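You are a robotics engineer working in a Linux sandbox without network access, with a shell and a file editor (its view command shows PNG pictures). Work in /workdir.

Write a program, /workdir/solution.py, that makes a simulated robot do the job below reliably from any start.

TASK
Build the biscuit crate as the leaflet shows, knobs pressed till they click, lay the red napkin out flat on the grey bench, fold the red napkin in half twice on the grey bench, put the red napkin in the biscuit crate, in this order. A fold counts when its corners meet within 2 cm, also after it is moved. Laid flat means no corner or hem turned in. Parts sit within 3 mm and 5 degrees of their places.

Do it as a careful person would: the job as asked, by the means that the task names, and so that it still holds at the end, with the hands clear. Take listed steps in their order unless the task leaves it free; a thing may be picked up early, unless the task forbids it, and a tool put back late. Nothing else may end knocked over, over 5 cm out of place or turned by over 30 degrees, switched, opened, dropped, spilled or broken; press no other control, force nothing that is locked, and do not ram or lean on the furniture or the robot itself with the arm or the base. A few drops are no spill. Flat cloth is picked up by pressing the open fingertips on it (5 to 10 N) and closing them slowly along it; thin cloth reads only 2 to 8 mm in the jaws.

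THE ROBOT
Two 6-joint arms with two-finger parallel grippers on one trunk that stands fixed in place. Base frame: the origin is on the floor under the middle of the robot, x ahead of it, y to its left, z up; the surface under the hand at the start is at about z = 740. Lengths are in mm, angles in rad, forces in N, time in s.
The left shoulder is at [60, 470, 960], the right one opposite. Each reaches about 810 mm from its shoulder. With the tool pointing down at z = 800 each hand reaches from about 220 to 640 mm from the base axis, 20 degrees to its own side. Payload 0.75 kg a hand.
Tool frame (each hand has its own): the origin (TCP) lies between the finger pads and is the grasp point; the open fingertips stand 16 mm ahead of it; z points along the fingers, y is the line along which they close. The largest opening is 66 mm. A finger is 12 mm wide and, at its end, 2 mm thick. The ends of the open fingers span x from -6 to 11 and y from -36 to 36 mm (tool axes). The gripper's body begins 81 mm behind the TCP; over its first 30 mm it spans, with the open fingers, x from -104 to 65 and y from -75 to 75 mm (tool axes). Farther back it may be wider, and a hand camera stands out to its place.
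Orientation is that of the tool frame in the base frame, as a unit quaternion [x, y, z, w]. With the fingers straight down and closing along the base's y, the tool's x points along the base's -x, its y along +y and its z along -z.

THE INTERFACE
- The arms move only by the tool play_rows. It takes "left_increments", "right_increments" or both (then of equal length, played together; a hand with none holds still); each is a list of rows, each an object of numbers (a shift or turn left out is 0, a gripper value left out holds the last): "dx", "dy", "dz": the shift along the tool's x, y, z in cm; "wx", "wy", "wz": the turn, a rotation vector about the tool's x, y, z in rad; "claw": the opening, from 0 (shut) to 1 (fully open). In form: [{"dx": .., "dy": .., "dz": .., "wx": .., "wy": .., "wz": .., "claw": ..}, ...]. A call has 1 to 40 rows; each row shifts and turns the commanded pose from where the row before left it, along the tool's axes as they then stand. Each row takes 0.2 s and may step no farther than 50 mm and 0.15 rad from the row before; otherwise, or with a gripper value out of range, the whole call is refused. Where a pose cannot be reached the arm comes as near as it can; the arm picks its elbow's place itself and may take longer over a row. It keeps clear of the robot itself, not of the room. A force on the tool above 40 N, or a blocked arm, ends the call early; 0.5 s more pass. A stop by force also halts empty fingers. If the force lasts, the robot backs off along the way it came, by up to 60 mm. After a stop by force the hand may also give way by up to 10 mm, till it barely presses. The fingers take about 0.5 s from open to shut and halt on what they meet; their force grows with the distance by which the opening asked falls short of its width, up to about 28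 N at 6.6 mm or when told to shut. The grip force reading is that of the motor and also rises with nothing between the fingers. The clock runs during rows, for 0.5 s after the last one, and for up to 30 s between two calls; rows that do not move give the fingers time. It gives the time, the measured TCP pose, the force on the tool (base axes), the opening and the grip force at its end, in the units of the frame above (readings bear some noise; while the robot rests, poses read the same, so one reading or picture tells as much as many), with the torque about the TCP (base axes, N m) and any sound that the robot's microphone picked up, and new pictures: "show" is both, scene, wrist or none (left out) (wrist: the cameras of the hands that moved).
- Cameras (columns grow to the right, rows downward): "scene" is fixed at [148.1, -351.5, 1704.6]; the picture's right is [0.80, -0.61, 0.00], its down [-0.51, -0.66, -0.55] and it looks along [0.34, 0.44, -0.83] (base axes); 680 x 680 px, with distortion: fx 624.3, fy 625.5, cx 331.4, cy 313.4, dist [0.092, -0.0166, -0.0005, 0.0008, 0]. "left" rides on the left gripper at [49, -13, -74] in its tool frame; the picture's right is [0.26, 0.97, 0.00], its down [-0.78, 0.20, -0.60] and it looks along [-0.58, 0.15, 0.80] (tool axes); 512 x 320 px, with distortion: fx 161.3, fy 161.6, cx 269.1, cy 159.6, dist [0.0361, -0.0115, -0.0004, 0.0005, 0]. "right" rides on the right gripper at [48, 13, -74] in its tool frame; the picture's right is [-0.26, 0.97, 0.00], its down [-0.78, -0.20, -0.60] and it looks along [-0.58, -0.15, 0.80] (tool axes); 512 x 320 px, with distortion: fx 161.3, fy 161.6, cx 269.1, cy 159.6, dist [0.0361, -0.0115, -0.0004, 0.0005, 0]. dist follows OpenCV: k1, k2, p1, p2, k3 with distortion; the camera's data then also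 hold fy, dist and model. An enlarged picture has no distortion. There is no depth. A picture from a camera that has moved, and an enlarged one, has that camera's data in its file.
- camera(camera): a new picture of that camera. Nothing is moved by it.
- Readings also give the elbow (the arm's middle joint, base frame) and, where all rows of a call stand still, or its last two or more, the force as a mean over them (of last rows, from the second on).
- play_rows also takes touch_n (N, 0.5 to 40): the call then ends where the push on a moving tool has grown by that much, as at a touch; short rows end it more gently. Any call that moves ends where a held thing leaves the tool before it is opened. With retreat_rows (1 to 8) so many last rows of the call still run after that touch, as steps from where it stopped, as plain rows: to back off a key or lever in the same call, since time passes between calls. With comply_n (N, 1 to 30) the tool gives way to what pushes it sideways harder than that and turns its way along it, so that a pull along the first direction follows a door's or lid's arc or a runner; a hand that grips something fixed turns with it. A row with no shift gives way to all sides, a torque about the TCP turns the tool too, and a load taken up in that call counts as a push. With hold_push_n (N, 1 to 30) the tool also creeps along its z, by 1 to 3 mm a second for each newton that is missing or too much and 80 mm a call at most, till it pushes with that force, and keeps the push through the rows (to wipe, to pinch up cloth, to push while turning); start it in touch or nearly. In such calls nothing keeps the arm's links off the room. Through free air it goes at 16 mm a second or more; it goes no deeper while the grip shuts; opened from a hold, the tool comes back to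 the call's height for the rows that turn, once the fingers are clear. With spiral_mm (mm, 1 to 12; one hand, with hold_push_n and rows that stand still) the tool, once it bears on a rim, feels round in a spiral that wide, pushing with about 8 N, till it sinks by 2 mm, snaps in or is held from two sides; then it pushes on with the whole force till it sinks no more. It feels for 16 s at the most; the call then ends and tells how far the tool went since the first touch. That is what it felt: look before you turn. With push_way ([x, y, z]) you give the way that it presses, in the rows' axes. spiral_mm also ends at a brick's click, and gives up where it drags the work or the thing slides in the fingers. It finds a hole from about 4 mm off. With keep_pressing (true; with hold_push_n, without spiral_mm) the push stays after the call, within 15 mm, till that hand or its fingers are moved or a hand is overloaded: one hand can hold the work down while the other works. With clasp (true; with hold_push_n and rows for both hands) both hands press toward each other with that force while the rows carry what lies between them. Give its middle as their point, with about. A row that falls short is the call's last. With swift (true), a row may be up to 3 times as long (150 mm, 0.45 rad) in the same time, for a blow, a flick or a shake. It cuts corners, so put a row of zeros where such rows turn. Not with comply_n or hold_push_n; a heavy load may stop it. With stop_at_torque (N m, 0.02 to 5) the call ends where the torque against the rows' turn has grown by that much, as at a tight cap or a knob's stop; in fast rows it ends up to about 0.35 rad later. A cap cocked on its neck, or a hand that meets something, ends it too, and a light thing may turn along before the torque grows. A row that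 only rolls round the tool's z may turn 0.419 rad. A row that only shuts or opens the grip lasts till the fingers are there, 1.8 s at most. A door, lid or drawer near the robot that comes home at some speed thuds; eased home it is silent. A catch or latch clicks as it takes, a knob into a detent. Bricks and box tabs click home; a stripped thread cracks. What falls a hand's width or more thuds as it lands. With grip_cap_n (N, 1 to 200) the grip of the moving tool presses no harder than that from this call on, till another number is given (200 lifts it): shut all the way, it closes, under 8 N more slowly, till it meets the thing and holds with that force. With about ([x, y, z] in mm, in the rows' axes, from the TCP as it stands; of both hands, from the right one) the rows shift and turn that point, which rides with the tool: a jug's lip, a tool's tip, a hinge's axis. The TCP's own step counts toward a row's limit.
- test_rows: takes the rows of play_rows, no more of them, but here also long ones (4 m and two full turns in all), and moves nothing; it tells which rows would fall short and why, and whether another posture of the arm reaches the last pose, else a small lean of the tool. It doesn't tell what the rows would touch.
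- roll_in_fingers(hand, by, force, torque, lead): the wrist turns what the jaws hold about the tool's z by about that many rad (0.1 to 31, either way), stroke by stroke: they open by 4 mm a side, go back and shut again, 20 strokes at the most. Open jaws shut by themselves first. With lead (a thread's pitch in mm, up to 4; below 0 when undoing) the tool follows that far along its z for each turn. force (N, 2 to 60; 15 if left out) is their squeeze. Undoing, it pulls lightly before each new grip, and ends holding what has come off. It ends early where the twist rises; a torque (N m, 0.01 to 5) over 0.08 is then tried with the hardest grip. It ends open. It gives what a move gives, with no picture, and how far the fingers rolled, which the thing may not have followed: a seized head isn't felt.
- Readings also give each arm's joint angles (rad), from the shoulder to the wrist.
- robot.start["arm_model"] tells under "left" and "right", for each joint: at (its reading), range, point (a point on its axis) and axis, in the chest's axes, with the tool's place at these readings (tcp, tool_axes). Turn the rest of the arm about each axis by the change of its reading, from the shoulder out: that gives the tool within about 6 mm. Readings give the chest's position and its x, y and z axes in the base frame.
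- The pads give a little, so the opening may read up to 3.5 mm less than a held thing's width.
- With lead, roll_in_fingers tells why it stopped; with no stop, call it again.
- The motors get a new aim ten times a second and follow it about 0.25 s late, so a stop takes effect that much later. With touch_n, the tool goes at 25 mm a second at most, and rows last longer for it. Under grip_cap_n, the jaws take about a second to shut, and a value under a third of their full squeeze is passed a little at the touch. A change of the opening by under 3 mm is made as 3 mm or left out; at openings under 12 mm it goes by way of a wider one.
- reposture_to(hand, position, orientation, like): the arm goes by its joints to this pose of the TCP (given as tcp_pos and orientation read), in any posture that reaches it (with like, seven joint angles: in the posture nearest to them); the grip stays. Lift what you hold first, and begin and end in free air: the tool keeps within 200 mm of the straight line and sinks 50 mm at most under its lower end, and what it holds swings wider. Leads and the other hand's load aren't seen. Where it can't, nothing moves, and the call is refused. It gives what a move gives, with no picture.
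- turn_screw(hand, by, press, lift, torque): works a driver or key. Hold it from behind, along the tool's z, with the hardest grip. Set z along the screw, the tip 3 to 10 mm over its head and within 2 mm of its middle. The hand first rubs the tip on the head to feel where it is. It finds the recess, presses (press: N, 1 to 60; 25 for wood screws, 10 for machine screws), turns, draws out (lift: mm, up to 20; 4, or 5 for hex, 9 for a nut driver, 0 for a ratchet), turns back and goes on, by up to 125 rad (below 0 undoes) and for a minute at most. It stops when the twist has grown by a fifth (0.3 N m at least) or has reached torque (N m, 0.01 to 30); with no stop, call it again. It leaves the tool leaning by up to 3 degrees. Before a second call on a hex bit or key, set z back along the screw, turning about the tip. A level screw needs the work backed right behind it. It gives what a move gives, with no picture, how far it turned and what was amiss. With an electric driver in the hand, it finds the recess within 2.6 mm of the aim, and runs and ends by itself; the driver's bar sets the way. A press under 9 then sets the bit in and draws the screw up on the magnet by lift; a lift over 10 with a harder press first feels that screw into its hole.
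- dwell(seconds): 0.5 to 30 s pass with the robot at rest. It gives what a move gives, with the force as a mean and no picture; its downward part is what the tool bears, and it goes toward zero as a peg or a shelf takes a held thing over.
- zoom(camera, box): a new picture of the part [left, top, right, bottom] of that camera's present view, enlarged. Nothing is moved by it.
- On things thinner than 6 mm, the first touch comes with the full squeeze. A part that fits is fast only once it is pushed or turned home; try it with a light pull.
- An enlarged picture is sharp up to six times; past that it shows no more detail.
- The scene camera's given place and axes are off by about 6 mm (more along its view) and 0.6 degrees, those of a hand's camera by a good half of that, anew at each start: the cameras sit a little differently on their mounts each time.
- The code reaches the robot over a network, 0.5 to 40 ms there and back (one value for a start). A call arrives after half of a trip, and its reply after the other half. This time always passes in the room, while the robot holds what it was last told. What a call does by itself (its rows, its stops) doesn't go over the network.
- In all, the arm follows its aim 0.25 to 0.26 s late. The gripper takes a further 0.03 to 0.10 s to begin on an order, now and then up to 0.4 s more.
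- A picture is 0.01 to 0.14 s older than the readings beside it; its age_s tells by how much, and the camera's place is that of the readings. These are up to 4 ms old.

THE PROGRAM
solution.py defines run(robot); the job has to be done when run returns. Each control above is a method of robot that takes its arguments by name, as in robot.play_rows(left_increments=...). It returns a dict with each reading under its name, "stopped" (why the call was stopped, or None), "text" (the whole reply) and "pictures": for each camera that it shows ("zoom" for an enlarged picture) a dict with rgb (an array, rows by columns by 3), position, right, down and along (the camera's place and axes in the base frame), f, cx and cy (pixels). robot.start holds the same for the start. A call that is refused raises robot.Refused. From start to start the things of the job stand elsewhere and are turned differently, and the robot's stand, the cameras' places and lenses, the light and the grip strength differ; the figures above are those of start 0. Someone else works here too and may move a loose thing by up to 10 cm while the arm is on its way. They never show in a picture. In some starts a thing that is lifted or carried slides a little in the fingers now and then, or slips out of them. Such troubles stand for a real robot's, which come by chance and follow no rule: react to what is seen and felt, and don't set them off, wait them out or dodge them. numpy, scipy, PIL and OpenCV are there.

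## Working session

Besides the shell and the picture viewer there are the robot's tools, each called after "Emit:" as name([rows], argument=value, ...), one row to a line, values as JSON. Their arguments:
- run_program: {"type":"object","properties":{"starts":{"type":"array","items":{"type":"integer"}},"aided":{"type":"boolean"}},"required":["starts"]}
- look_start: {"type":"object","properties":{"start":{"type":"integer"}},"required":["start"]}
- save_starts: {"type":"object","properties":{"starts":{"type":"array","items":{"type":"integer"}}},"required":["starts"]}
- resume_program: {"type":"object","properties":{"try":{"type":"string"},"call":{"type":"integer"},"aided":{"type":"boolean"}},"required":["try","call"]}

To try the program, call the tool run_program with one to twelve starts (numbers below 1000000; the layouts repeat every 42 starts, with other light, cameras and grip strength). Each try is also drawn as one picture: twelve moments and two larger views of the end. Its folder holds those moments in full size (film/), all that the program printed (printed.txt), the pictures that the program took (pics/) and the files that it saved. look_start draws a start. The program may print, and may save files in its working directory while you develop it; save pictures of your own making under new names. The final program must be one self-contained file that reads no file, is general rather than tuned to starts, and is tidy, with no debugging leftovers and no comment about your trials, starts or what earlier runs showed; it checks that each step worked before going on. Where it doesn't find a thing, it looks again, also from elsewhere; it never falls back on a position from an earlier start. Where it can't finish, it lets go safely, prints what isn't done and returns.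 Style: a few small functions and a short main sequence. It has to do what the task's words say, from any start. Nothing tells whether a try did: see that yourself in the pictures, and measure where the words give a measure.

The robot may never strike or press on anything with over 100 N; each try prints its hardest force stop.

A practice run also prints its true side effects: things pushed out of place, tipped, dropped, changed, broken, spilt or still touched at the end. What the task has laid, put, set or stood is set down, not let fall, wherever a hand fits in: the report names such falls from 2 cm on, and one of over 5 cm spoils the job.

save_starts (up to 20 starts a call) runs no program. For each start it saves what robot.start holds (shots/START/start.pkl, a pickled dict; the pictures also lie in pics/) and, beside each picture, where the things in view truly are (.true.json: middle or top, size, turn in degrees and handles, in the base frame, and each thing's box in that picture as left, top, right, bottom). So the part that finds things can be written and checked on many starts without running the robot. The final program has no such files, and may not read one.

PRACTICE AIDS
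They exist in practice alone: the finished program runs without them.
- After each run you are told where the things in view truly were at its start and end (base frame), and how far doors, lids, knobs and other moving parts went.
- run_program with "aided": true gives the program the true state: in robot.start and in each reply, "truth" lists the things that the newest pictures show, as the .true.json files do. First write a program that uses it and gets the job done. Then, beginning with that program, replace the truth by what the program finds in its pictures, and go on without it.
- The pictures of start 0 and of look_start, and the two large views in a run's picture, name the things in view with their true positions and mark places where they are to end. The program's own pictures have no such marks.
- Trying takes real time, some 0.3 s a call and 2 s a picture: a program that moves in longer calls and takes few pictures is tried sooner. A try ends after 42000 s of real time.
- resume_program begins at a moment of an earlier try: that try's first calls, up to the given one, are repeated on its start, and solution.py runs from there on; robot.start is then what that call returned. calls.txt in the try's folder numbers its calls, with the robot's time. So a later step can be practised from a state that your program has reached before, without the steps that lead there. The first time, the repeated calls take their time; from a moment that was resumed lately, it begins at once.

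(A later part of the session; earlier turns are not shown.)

```bash
cd /workdir && ls && wc -l lib/*.py && cat lib/o_fold.py
```

```text
exp
exp0.py
fake.py
last.sh
lastn.sh
lg.sh
lib
lib_v1
lib_v10
lib_v11
lib_v12
lib_v13
lib_v14
lib_v15
lib_v16
lib_v2
lib_v3
lib_v4
lib_v5
lib_v6
lib_v7
lib_v8
lib_v9
lk.py
load.py
lr.sh
mk.sh
mock.py
montage.py
pics
runs
shots
show.py
solution.py
start0
strip.py
sub.py
t1.py
t10.py
t11.py
t12.py
t13.py
t14.py
t15.py
t16.py
t17.py
t18.py
t19.py
t2.py
t20.py
t21.py
t22.py
t23.py
t24.py
t25.py
t26.py
t27.py
t28.py
t29.py
t3.py
t30.py
t31.py
t32.py
t33.py
t34.py
t35.py
t4.py
t5.py
t6.py
t7.py
t8.py
t9.py
tmp
    81 lib/a_geom.py
    38 lib/base0.py
    84 lib/c_eye.py
    65 lib/d_shape.py
   122 lib/dev.py
   178 lib/e_fit.py
    35 lib/f_parts.py
   297 lib/g_arm.py
   105 lib/h_cell.py
    30 lib/i_find.py
   273 lib/j_crate.py
   333 lib/k_knobs.py
   188 lib/l_napkin.py
   304 lib/m_hold.py
   224 lib/n_flat.py
   201 lib/o_fold.py
    86 lib/p_main.py
  2644 total


# ---------------------------------------------------------------- folding the napkin and putting it in

STRIP_AT = frame(MIDDLE + 5 * X, turn(Z, 90))      # x points from the hems to the crease
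TIP_AT = np.array([490, -115, BENCH + 1])          # where the right hand can stand upright on the folded napkin's loose corner
CRATE_ASIDE = frame([378, -402, BENCH], turn(Z, -3))


def neat(look, layers):
    """Whether the napkin lies as one rectangle of the size that so many layers make, with the squares of its top layer in their rows."""
    places = look.squares(0.42)
    if len(places) < 8:
        return False
    corners = look.box()
    excess = np.sort(np.linalg.norm(corners - np.roll(corners, 1, axis=0), axis=1)) - SIDE / np.array([2, 2, layers / 2, layers / 2])
    numbers, steps = grid_of(places)
    bends = places - numbers @ steps
    regular = len(np.unique(numbers[np.linalg.norm(bends - np.median(bends, axis=0), axis=1) < 9], axis=0))
    log('NEAT', layers, excess, 'squares', len(places), 'regular', regular, np.sort(np.linalg.norm(bends - np.median(bends, axis=0), axis=1))[-6:])
    if ORACLE[0] is not None: return ORACLE[0] #D
    return regular >= 64 / layers - 2 and np.all(excess > -12) and np.all(excess < [14, 16, 20, 26])


def laid_corners(cell, layers):
    """The corners of the napkin, which has to lie neatly folded."""
    look = find_napkin(cell, (450, 0), 290)
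    gaps(cell.robot, 'laid%d' % layers, layers)
    if not neat(look, layers):
        raise Failed("the napkin is not neatly folded")
    return look.box()


def pinch_middle(cell, corners):
    """Pinches up a ridge across the middle of the flat napkin, with a hand at each end of it. False if the hands get no hold."""
    ends, stances = np.array([corners[2:].mean(0), corners[:2].mean(0)]), {}
    across = unit(ends[0] - ends[1])
    for arm, end in zip(cell.arms, ends):
        side = side_of(arm)
        _, stances[arm], arm.inner = footing(cell, arm, end - 20 * side * across, heading(across) - 90, 44, [side], -side * np.arange(0.1, 0.65, 0.1))
        if stances[arm] is None:
            raise Failed("the napkin is out of reach")
        swing_over(arm, posed(stances[arm]), HOVER)
    nip(stances, 44, 2)
    gaps(cell.robot, 'pinched')
    return got_hold(*stances)


def lay_double(cell):
    """Lifts the ridge till both halves hang side by side in front of the bench, and draws them on to it over the edge."""
    starts = {arm: stance_of(arm) for arm in cell.arms}
    span = np.linalg.norm(np.subtract(*starts.values())[:2])
    lean = lambda arm, k: tipped(side_of(arm) * Y, 0.1) + tipped(X, 0.5 * k)
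    route = lambda *stops: {arm: [holding(arm, [x, side_of(arm) * span / 2, BENCH + up], 0, lean(arm, k)) for x, up, k in stops] for arm in starts}
    glide({arm: [moved(start, 140 * Z)] for arm, start in starts.items()}, 12, 0)
    glide(route((330, 200, 0), (210, 200, 0)), 16, 4)
    gaps(cell.robot, 'hung')
    glide(route((210, 110, 0), (255, 70, 0), (330, 40, 0.4), (420, 24, 1), (440, 17, 1)), 11, 2)
    gaps(cell.robot, 'down')
    peek(cell.arms, 'down')
    glide({arm: [moved(stance_of(arm), [8, 0, 3])] for arm in cell.arms}, 3, 2, 24, grip_cap_n=200)
    glide({arm: [eased(arm, moved(stance_of(arm), [22, 0, up])) for up in (18, 90)] for arm in cell.arms}, 10)
    gaps(cell.robot, 'out')


def fold_once(cell):
    if not any(pinch_middle(cell, lay_flat(cell)) for _ in range(4)):
        raise Failed("the napkin is not folded")
    lay_double(cell)


def strip_pose(corners):
    sides = corners - np.roll(corners, 1, axis=0)
    return frame(corners.mean(0), turn(Z, wrap(heading(max(sides, key=np.linalg.norm)) + 45, 180) + 45))


def turn_strip(cell, start):
    """Turns the once folded napkin on the bench till one of its ends is toward the robot and its crease is on the left."""
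    poses = [nudged(start, np.repeat([min(2 * k, 1), k], 3) * gap(start, STRIP_AT)) @ np.diag([1, 1 + 0.02 * k, 1, 1]) for k in np.linspace(0, 1, 11)]
    slide({arm: [eased(arm, np.r_[apply(T, spot)[:2], BENCH + 3, tipped(side_of(arm) * Y, 0.28), yaw + heading(T[:, 0])]) for T in poses]
           for arm, spot, yaw in ((cell.left, (30, 120, 0), -45), (cell.right, (0, -110, 0), -90))})


def turn_over(cell, corners):
    """Takes the near end of the once folded napkin with both hands, and lays it on the far end. False if the hands get no hold."""
    inward, inset = heading(corners[1:3].mean(0) - corners.mean(0)), 26 * unit(corners[3] - corners[0])
    ends = {cell.left: corners[[3, 2]] - inset, cell.right: corners[:2] + inset}
    if not scoop(cell, {arm: (end[0], inward) for arm, end in ends.items()}, DEPTH, 2, {arm: -side_of(arm) for arm in ends},
                 {arm: -side_of(arm) * np.arange(0.3, 0.65, 0.1) for arm in ends}) or not got_hold(*ends):
        return False
    gaps(cell.robot, 'scooped')
    route = lambda *stops: {arm: [holding(arm, far + along * level(inward) + up * Z, inward, tipped(side_of(arm) * Y, 0.3)) for along, up in stops]
                            for arm, (_, far) in ends.items()}
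    glide(route((-290, 50), (-235, 95), (-165, 115)), 10)
    gaps(cell.robot, 'apex')
    peek(ends, 'apex', 90)
    glide(route((-100, 80), (-50, 35), (-30, 20)), 10, 2)
    gaps(cell.robot, 'down')
    peek(ends, 'down')
    roll_out(cell.arms, inward, 24, 32)
    gaps(cell.robot, 'out')
    return True


def fold_again(cell):
    for _ in range(7):
        corners = laid_corners(cell, 2)
        log('strip', deg(gap(STRIP_AT, strip_pose(corners))))
        if np.any(np.abs(gap(STRIP_AT, strip_pose(corners))[[0, 1, 5]]) > [10, 24, 0.09]):
            turn_strip(cell, strip_pose(corners))
        elif turn_over(cell, corners):
            return
    raise Failed("the napkin is not folded twice")


def draw_near(arm, corners, by):
    """Slides the folded napkin over the bench by its leading corner."""
    lead = max(corners, key=lambda corner: corner @ by)
    spot = lead + 42 * unit(corners.mean(0) - lead) + 3 * Z
    slide({arm: [holding(arm, spot + k * by, heading(lead - arm.shoulder) + 90 * arm.inner) for k in np.linspace(0, 1, 5)]})


def lift_folded(cell, corners):
    """Lifts the folded napkin with the right hand by the corner where its four corners meet. False if a layer stays behind."""
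    arm, tip, inward = cell.right, corners[1], heading(corners[3] - corners[1])
    if not (scoop(cell, {arm: (tip, inward)}, 50, 4, {arm: 1}, {arm: [0]}) and got_hold(arm)):
        return False
    gaps(cell.robot, 'scooped')
    start = stance_of(arm)[:3]
    route = lambda *stops: {arm: [holding(arm, start + along * level(inward) + up * Z, inward) for along, up in stops]}
    glide(route((14, 30)), 8, 2)
    look, behind = look_with(cell, arm, tip, 60), patch(frame(tip + 20 * level(inward), turn(Z, inward)), 7)
    gaps(cell.robot, 'peeled')
    log('BEHIND', float(sample(look.dye, behind).mean()), float(sample(look.free, behind).mean()))
    if sample(look.dye, behind).mean() > 0.3:
        glide(route((0, -2)), 8, 2)
        roll_out([arm], inward + 180, 8, 44)
        return False
    glide(route((25, 60), (110, 180), (120, 290)))
    return True


def take_folded(cell):
    for _ in range(6):
        corners = laid_corners(cell, 4)
        by = TIP_AT - corners[1]
        if np.linalg.norm(by) > 50:
            draw_near(cell.right, corners, by)
        elif lift_folded(cell, corners):
            return
    raise Failed("the folded napkin is not taken up")


def put_in(cell):
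    """Lays the hanging napkin down from one corner of the crate toward the opposite one."""
    arm = cell.right
    inward = lambda: heading(cell.base.T[:, 0]) + 135
    route = lambda *stops: {arm: [holding(arm, cell.base.T[:3, 3] + along * level(inward()) + (FLOOR + up) * Z, inward()) for along, up in stops]}
    take_folded(cell)
    gaps(cell.robot, 'hang')
    glide(route((60, 325)))
    watch_from(cell, 100)
    find_crate(cell)
    glide(route((60, 325), (85, 220)), 14, 3)
    glide(route((85, 190), (50, 140), (5, 88), (-36, 46), (-56, 22)), 8, 2)
    gaps(cell.robot, 'laid', cam='right')
    peek([arm], 'laid', 70)
    roll_out([arm], inward() + 180, 8, 44, 180)
    park(cell.left)


def look_in_crate(cell):
    back_off([cell.right], 180)
    return look_over(cell, cell.right, cell.base.T[:3, 3], 140, FLOOR + 3)


def tidy_in_crate(cell):
    """Strokes down the corners by which the napkin was held, and checks that it is still neatly folded."""
    arm, look = cell.right, look_in_crate(cell)
    gaps(cell.robot, 'in', 4, 'right')
    if look.area > 0.15 * SIDE ** 2:
        neat(look, 4) #D
        tip = apply(cell.base.T, np.clip(apply(inv(cell.base.T), look.box()[1]), -72, 72)) + (FLOOR + 3) * Z
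        stroke({arm: holding(arm, tip, heading(cell.base.T[:, 0]) + 135)}, BENCH + 180)
        look = look_in_crate(cell)
        gaps(cell.robot, 'stroked', 4, 'right')
    if not neat(look, 4):
        raise Failed("the napkin does not lie folded in the crate")


def take_out(cell):
    """Sees to it that the napkin is not in the crate."""
    for _ in range(6):
        look = look_in_crate(cell)
        inside = look.points[np.abs(apply(inv(cell.base.T), look.points)[:, :2]).max(1) < 110]
        if len(inside) * DOT ** 2 < 0.03 * SIDE ** 2:
            return
        spot = 0.6 * cell.base.T[:3, 3] + 0.4 * cell.chance.choice(inside)
        if pluck(cell, cell.right, spot, FLOOR + 2) and got_hold(cell.right):
            trail(cell.right, (320, 150), (500, -150))
            let_go(cell.right)
```

```bash
cd /workdir && cat lib/m_hold.py lib/p_main.py
```

```text
# ---------------------------------------------------------------- holding the napkin
# A stance is a tool pose as six numbers that can be blended: the place of the fingertips,
# the hand's lean (a level rotation vector) and its turn about the upright (degrees).

TIPS = frame([3.75, 0, TIP])             # the middle of the fingers' ends, in the tool's frame
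HOVER = BENCH + 115
BRINK = 256.0                            # fingertips are set down beyond this, clear of the bench's edge
LEANS = np.arange(-0.72, 0.73, 0.08)
DEPTH = 30.0                             # how much of a single hem a hand takes
GRIPS = {1: 2.0, 2: 2.3, 4: 3.0}         # the opening that holds so many layers without creasing them


def side_of(arm):
    return 1 if arm.side == "left" else -1


def tipped(toward, angle):
    """The lean that takes the hand's body toward a level direction."""
    return angle * np.cross(Z, toward)[:2]


def posed(stance):
    return frame(stance[:3], rotation([*stance[3:5], 0]) @ pointing_down(stance[5])) @ inv(TIPS)


def within_roll(arm, point, yaw, limit=180):
    """The turn about the upright as the wrist has to reach it, with the hand at a point."""
    waist = heading(point - arm.shoulder)
    return waist + np.clip(wrap(yaw - waist), -limit, limit)


def stance_of(arm):
    axes, point = arm.goal[:3, :3], (arm.goal @ TIPS)[:3, 3]
    lean = unit(np.cross(-Z, axes[:, 2])) * np.arccos(np.clip(-axes[2, 2], -1, 1))
    return np.r_[point, lean[:2], within_roll(arm, point, heading(-rotation(-lean) @ axes[:, 0]))]


def moved(stance, by):
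    return stance + np.r_[by, 0, 0, 0]


def eased(arm, stance):
    """The stance with the hand leaning back toward its shoulder as far as the arm needs."""
    def effort(tilt):
        q = arm.posture(posed(stance + tilt * back))
        return np.inf if q is None else strain(q) + 3 * tilt ** 2
    back = np.r_[0, 0, 0, np.cross(level(heading(stance[:3] - arm.shoulder)), Z)]
    return stance + min(np.arange(0, 1.4, 0.06), key=effort) * back


def holding(arm, point, inward, lean=(0, 0)):
    """A stance with the fingertips at a point and the inner finger toward a heading."""
    return eased(arm, np.r_[point, lean, within_roll(arm, np.array(point), inward - 90 * arm.inner, 160)])


def at_height(arm, height):
    now = stance_of(arm)
    return eased(arm, moved(now, (BENCH + height - now[2]) * Z))


def unblocked(arms):
    """After a stop: cloth that shifts in the fingers is no reason to break off, but anything else is."""
    arm = next(iter(arms))
    if "left the tool" not in arm.stopped:
        raise Failed("a hand has met something")
    return arm


def glide(routes, step=14.0, rest=1, width=None, **options):
    """Takes one or both hands through their stances, in step with each other."""
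    paths = {arm: [stance_of(arm)] for arm in routes}
    for stops in zip(*routes.values()):
        changes = [np.abs(stop - path[-1]) for stop, path in zip(stops, paths.values())]
        count = 1 + int(max(max(np.linalg.norm(d[:3]) / step, np.hypot(*d[3:5]) / 0.08, d[5] / 6) for d in changes))
        for stop, path in zip(stops, paths.values()):
            path += list(np.linspace(path[-1], stop, count + 1)[1:])
    paths = {arm: [posed(s) for s in path[1:] + path[-1:] * rest] for arm, path in paths.items()}
    while not play(paths, width, **options):
        arm = unblocked(paths)
        done = np.argmin([np.linalg.norm(gap(arm.pose, T)[:3]) for T in paths[arm]])
        paths = {arm: path[done:] for arm, path in paths.items()}


def bear(arms, force):
    """Has the fingertips, which rest on something, press on it with this force."""
    aims = {}
    for arm in arms:
        start, arm.goal = arm.aim, shifted(arm.goal, (arm.pose[2, 3] - arm.goal[2, 3]) * Z)
        arm.aims([arm.goal], False)
        step = gap(start, arm.leaning(-force * Z))
        aims[arm] = [nudged(start, k * step) for k in (0, 0.25, 0.5, 0.75, 1, 1)]
    send({arm: [arm.goal] for arm in arms}, aims)


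def come_near(stances, width):
    glide({arm: [moved(stance, 12 * Z)] for arm, stance in stances.items()}, width=width)
    for arm in stances:
        arm.settle()


def touch(stances):
    """Sets the fingertips down afresh, wherever they stand."""
    glide({arm: [moved(stance_of(arm), max(stance[2] + 7 - stance_of(arm)[2], 0) * Z), moved(stance, 7 * Z), moved(stance, -5 * Z)]
           for arm, stance in stances.items()}, 3, 2)


def lift_off(arms, height, **options):
    for arm in arms:
        arm.trim = np.zeros(6)
    glide({arm: [moved(stance_of(arm), k ** 1.6 * height * Z) for k in np.linspace(0.2, 1, 6)] for arm in arms}, rest=0, **options)


def back_off(arms, height=100):
    glide({arm: [at_height(arm, max(height, stance_of(arm)[2] - BENCH))] for arm in arms}, 20, 0)


def footing(cell, arm, spot, inward, opening, inners=(1, -1), leans=LEANS, floor=0.0):
    """The easiest way to set both fingertips on the bench round a spot, in line with a heading:
    its cost, the stance, and which finger is ahead."""
    hand, ways = hand_points(opening), [(np.inf, None, 0)]
    for inner, lean in itertools.product(inners, leans if spot[0] - abs(level(inward)[0]) * opening / 2 > BRINK else ()):
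        stance = np.r_[spot[:2], BENCH + floor + 2 + 5 * abs(lean), lean * level(inward)[:2], within_roll(arm, spot, inward - 90 * inner)]
        cost = 4 * lean ** 2 + column(arm, posed(stance), HOVER)[0]
        clear = all(between_hands(shifted(posed(stance), up * Z), cell.other(arm).goal) > 8 for up in (0, 55, 115))
        if cost < ways[-1][0] and clear and cell.room_over(apply(posed(stance), hand[hand[:, 2] < -5])) > 8:
            ways.append((cost, stance, inner))
    return ways[-1]


def tilted(arm, stance, slope):
    """The stance with the inner fingertip raised and the outer one lowered."""
    return stance + np.r_[0, 0, 0, tipped(-arm.inner * level(stance[5] + 90), slope), 0]


def tip_height(arm, finger):
    """How high the inner (1) or the outer (-1) fingertip is."""
    return apply(arm.pose @ TIPS, finger * arm.inner * (arm.width / 2 + 1) * Y)[2]


def straddle(stances, opening, layers):
    """Presses the outer fingertip of each hand on the bench and the inner one on the cloth, having felt how high each is.
    Gives how much higher the inner one is set."""
    come_near(stances, opening)
    touch({arm: tilted(arm, stance, (3 + 0.7 * layers) / opening) for arm, stance in stances.items()})
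    bench = {arm: tip_height(arm, -1) for arm in stances}
    stances = {arm: moved(stance, (bench[arm] - BENCH) * Z) for arm, stance in stances.items()}
    touch({arm: tilted(arm, stance, (0.7 * layers - 2.5) / opening) for arm, stance in stances.items()})
    rises = {arm: np.clip(tip_height(arm, 1) - bench[arm] + (0.7 if layers == 1 else -0.25), 0, 7) for arm in stances}
    touch({arm: tilted(arm, stance, rises[arm] / opening) for arm, stance in stances.items()})
    bear(stances, {1: 6, 2: 14, 4: 10}[layers])
    log('  straddle', *[np.array([bench[a] - BENCH, rises[a] - 0.7, tip_height(a, -1) - bench[a], tip_height(a, 1) - bench[a]]) for a in stances])
    return rises


def set_jaws(arms, width, only=None):
    """Works the fingers, or only those of some hands, while the hands stay as they are.
    Cloth that shifts in the fingers may stop this and end the hands' push, which is then given again."""
    goals, aims = {arm: [arm.goal] for arm in arms}, {arm: arm.aim for arm in arms}
    hold = lambda rows, jaws: send(goals, {arm: [arm.aim] + [aims[arm]] * rows for arm in arms}, width, jaws, grip_cap_n=200)
    jaws = list(only or arms)
    for _ in range(3):
        if not jaws or hold(1, jaws):
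            return
        log('   jaws stopped', width, [arm.width for arm in arms])
        hold(2, [])
        jaws = [arm for arm in jaws if abs(arm.width - max(width, 2)) > 3]


def gather(rises, opening, layers):
    """Nearly shuts each hand with both fingertips kept down, while it drifts toward the inner one."""
    starts = {arm: (tilted(arm, stance_of(arm), -rise / opening), arm.trim) for arm, rise in rises.items()}
    drift, narrowest, last = (0.25, 0.55 * opening, 14) if layers == 1 else (0.5, 10, 7)
    pose = lambda arm, w: posed(moved(tilted(arm, starts[arm][0], rises[arm] / max(w, narrowest)),
                                      (opening - w) * drift * arm.inner * level(starts[arm][0][5] + 90)))
    for _ in range(4):
        widths = np.r_[np.arange(max(arm.width for arm in rises) - 4, last + 2, -4), last]
        for arm in rises:
            arm.trim = starts[arm][1]
        if play({arm: [pose(arm, w) for w in widths] for arm in rises}, widths, False, grip_cap_n=200) or "force" in arm.stopped:
            return


def clamp(arms, width):
    """Shuts the hands on the cloth. A fold that stands across the jaws is let loose once, so that it tips over."""
    set_jaws(arms, width)
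    log('  clamp', [(arm.width, arm.squeeze) for arm in arms])
    for arm in arms:
        if arm.width > max(width, 2) + 4:
            log('  JAM', arm.side, arm.width)
            set_jaws(arms, min(arm.width + 5, OPENING), [arm])
            set_jaws(arms, width, [arm])


def nip(stances, opening, layers):
    """Presses the open fingertips on the cloth and shuts them slowly, so that a ridge rises between them."""
    come_near(stances, opening)
    touch(stances)
    bear(stances, 6)
    for width in np.arange(opening - 4, 12, -4):
        set_jaws(stances, width)
    clamp(stances, GRIPS[layers])
    w = [arm.width for arm in stances] #D
    lift_off(stances, 30, grip_cap_n=2 + 3 * layers)
    log('  PINCHED', w, [arm.width for arm in stances], [arm.squeeze for arm in stances])


def scoop(cell, hems, depth=DEPTH, layers=1, inners=None, leans=None):
    """Takes the napkin by a place on its edge for each hand (given with the heading into the cloth): one finger pins it,
    the other slides in over the bench and pushes the edge up against the first. False if an edge is not there."""
    opening = min(depth + 16, OPENING)

    def plan(arm, point, inners):
        inward = hems[arm][1]
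        spot = point + (depth + 1 - opening / 2) * level(inward)
        cost, stance, arm.inner = footing(cell, arm, spot, inward, opening, inners, leans[arm] if leans else LEANS)
        log('  plan', arm.side, cost, stance, arm.inner)
        return stance

    stances = {arm: plan(arm, hems[arm][0], [inners[arm]] if inners else (1, -1)) for arm in hems}
    if any(stance is None for stance in stances.values()):
        return False
    for arm, stance in stances.items():
        swing_over(arm, posed(stance), HOVER)
    glide({arm: [moved(stance, 55 * Z)] for arm, stance in stances.items()}, 20, 2, OPENING)
    edges = {arm: look_with(cell, arm, hem[0], 60).edge(*hem) for arm, hem in hems.items()}
    log('  edges', *hems.values(), *edges.values())
    stances = {arm: None if edge is None else plan(arm, edge, [arm.inner]) for arm, edge in edges.items()}
    if any(stance is None for stance in stances.values()):
        back_off(hems)
        return False
    gather(straddle(stances, opening, layers), opening, layers)
    peek(hems, 'g', 28)
    clamp(hems, GRIPS[layers])
    w = [arm.width for arm in hems] #D
    lift_off(hems, 24, grip_cap_n=2 + 3 * layers)
    log('  SCOOPED', depth, w, [arm.width for arm in hems], [arm.squeeze for arm in hems])
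    peek(hems, 'up')
    return True


def pluck(cell, arm, spot, floor=0.0):
    """Pinches the napkin up from above. False if the hand cannot get there."""
    ways = (footing(cell, arm, spot, inward, 34, floor=floor) for inward in cell.chance.uniform(0, 180, 4))
    _, stance, arm.inner = min(ways, key=lambda way: way[0])
    if stance is None:
        return False
    swing_over(arm, posed(stance), HOVER + 10 * floor)
    nip({arm: stance}, 34, 1)
    return True


def got_hold(*arms):
    """Whether each of the hands feels cloth between its fingers. If not, they let go."""
    if all(arm.squeeze > 0.25 for arm in arms):
        return True
    let_go(*arms)
    return False


def let_go(*arms):
    """Opens the hands just over the bench, so that what they hold springs out flat."""
    if any(stance_of(arm)[2] > BENCH + 45 for arm in arms):
        glide({arm: [at_height(arm, 28)] for arm in arms}, 10)
    any(play({arm: [arm.goal] * 3 for arm in arms}, 60, grip_cap_n=200) for _ in range(2))
    back_off(arms)


def roll_out(arms, ahead, far, opening=50.0, clear=100):
    """Opens the hands low over the bench while the rear finger goes on toward a heading and tips the held hem over."""
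    shares, paths = np.array([0.1, 0.25, 0.45, 0.7, 1, 1]), {}
    widths = 5 + (opening - 5) * np.minimum(1.5 * shares, 1)
    for arm in arms:
        front = arm.goal[:3, 1] * (arm.goal[:3, 1] @ level(ahead)) * [1, 1, 0]
        paths[arm] = [posed(eased(arm, moved(stance_of(arm), k * (far * level(ahead) + 6 * Z) + w / 2 * front))) for k, w in zip(shares, widths)]
    while not play(paths, widths, grip_cap_n=200):
        unblocked(arms)
        paths, widths = {arm: path[-3:] for arm, path in paths.items()}, widths[-3:]
    back_off(arms, clear)


def slide(routes):
    """Sets the shut fingertips of one or both hands on the napkin, and draws it along through their stances."""
    for arm, route in routes.items():
        swing_over(arm, posed(route[0]), HOVER)
    firsts = {arm: route[0] for arm, route in routes.items()}
    come_near(firsts, 0)
    touch(firsts)
    bear(routes, 1.5)
    glide({arm: [moved(stance, (stance_of(arm)[2] - route[0][2]) * Z) for stance in route[1:]] for arm, route in routes.items()}, 7)
    lift_off(routes, 40)
    back_off(routes)


def stroke(stances, hover=HOVER):
    """Smooths corners down, given a stance on the tip of each: the shut fingertips come out along the diagonal and sink on to the tip."""
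    at = lambda arm, back, up: moved(stances[arm], back * arm.inner * level(stances[arm][5] + 90) + up * Z)
    for arm in stances:
        swing_over(arm, posed(at(arm, 42, 0)), hover)
    come_near({arm: at(arm, 42, 0) for arm in stances}, 0)
    glide({arm: [at(arm, back, up) for back, up in ((42, 6), (22, 4), (8, 1), (4, -2))] for arm in stances}, 5)
    lift_off(stances, 40)
    back_off(stances, hover - BENCH)


# ---------------------------------------------------------------- the job

def free_hands(cell):
    """Sets down whatever the hands hold, and takes them clear."""
    room_over = relief(cell.things)
    for arm in cell.arms:
        for elsewhere in (False, True):
            with contextlib.suppress(Failed, cell.robot.Refused):
                if 1 < arm.width < 27 and arm.squeeze > 0.25:
                    if elsewhere:
                        arm.swing(frame([400, 330 * side_of(arm), CARRY + 25], pointing_down()))
                    spare = room_over(apply(arm.goal, hand_points(arm.width))) - 26
                    glide({arm: [at_height(arm, stance_of(arm)[2] - BENCH - max(spare, 0))]}, 10)
                break
        with contextlib.suppress(Failed, cell.robot.Refused):
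            any(arm.play([arm.goal] * 3, max(arm.width, 36), grip_cap_n=200) for _ in range(2))
            back_off([arm], 170)
    for arm in cell.arms:
        with contextlib.suppress(Failed, cell.robot.Refused):
            park(arm)


def persist(cell, step, tries, undo=None):
    """Does a step. After a failure it frees the hands, undoes what is in the way, and begins the step anew."""
    for attempt in range(tries):
        try:
            if attempt and undo:
                undo(cell)
            return step(cell)
        except (Failed, cell.robot.Refused) as reason:
            log('RETRY', step.__name__, reason)
            if attempt == tries - 1 or not cell.has_time():
                raise
            free_hands(cell)


def build_crate(cell):
    parts = survey(cell)
    for arm in cell.arms:
        calibrate(cell, arm, cell.base)
        park(arm)
    persist(cell, put_aside, 3)
    move_crate(cell, cell.left, CRATE_AT, 9)
    if len(cell.right.sightings) < 4:    # the base stood too far from that arm
        watch_from(cell, 100)
        find_crate(cell)
        park(cell.left)
        calibrate(cell, cell.right, cell.base)
    build_walls(cell, parts)
    checkpoint(cell, 'walls')
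    persist(cell, fit_knobs, 3)


def make_room(cell):
    """Moves the crate from between the hands to the right."""
    put_aside(cell)
    if cell.base.T[1, 3] > CRATE_AT[1, 3]:
        keep_in_reach(cell)
    move_crate(cell, cell.right, CRATE_ASIDE, 13)


def stow_napkin(cell):
    fold_once(cell)
    checkpoint(cell, 'once')
    fold_again(cell)
    checkpoint(cell, 'twice')
    put_in(cell)
    tidy_in_crate(cell)


def run(robot):
    robot = Spy(robot) #D
    cell = Cell(robot)
    try:
        build_crate(cell)
        checkpoint(cell, 'built')
        persist(cell, make_room, 3)
        checkpoint(cell, 'room')
        persist(cell, stow_napkin, 30, take_out)
        log('DONE')
    except (Failed, robot.Refused) as reason:
        print(f"Not done: {reason}.")
        log('FAILED', reason)
    free_hands(cell)
```

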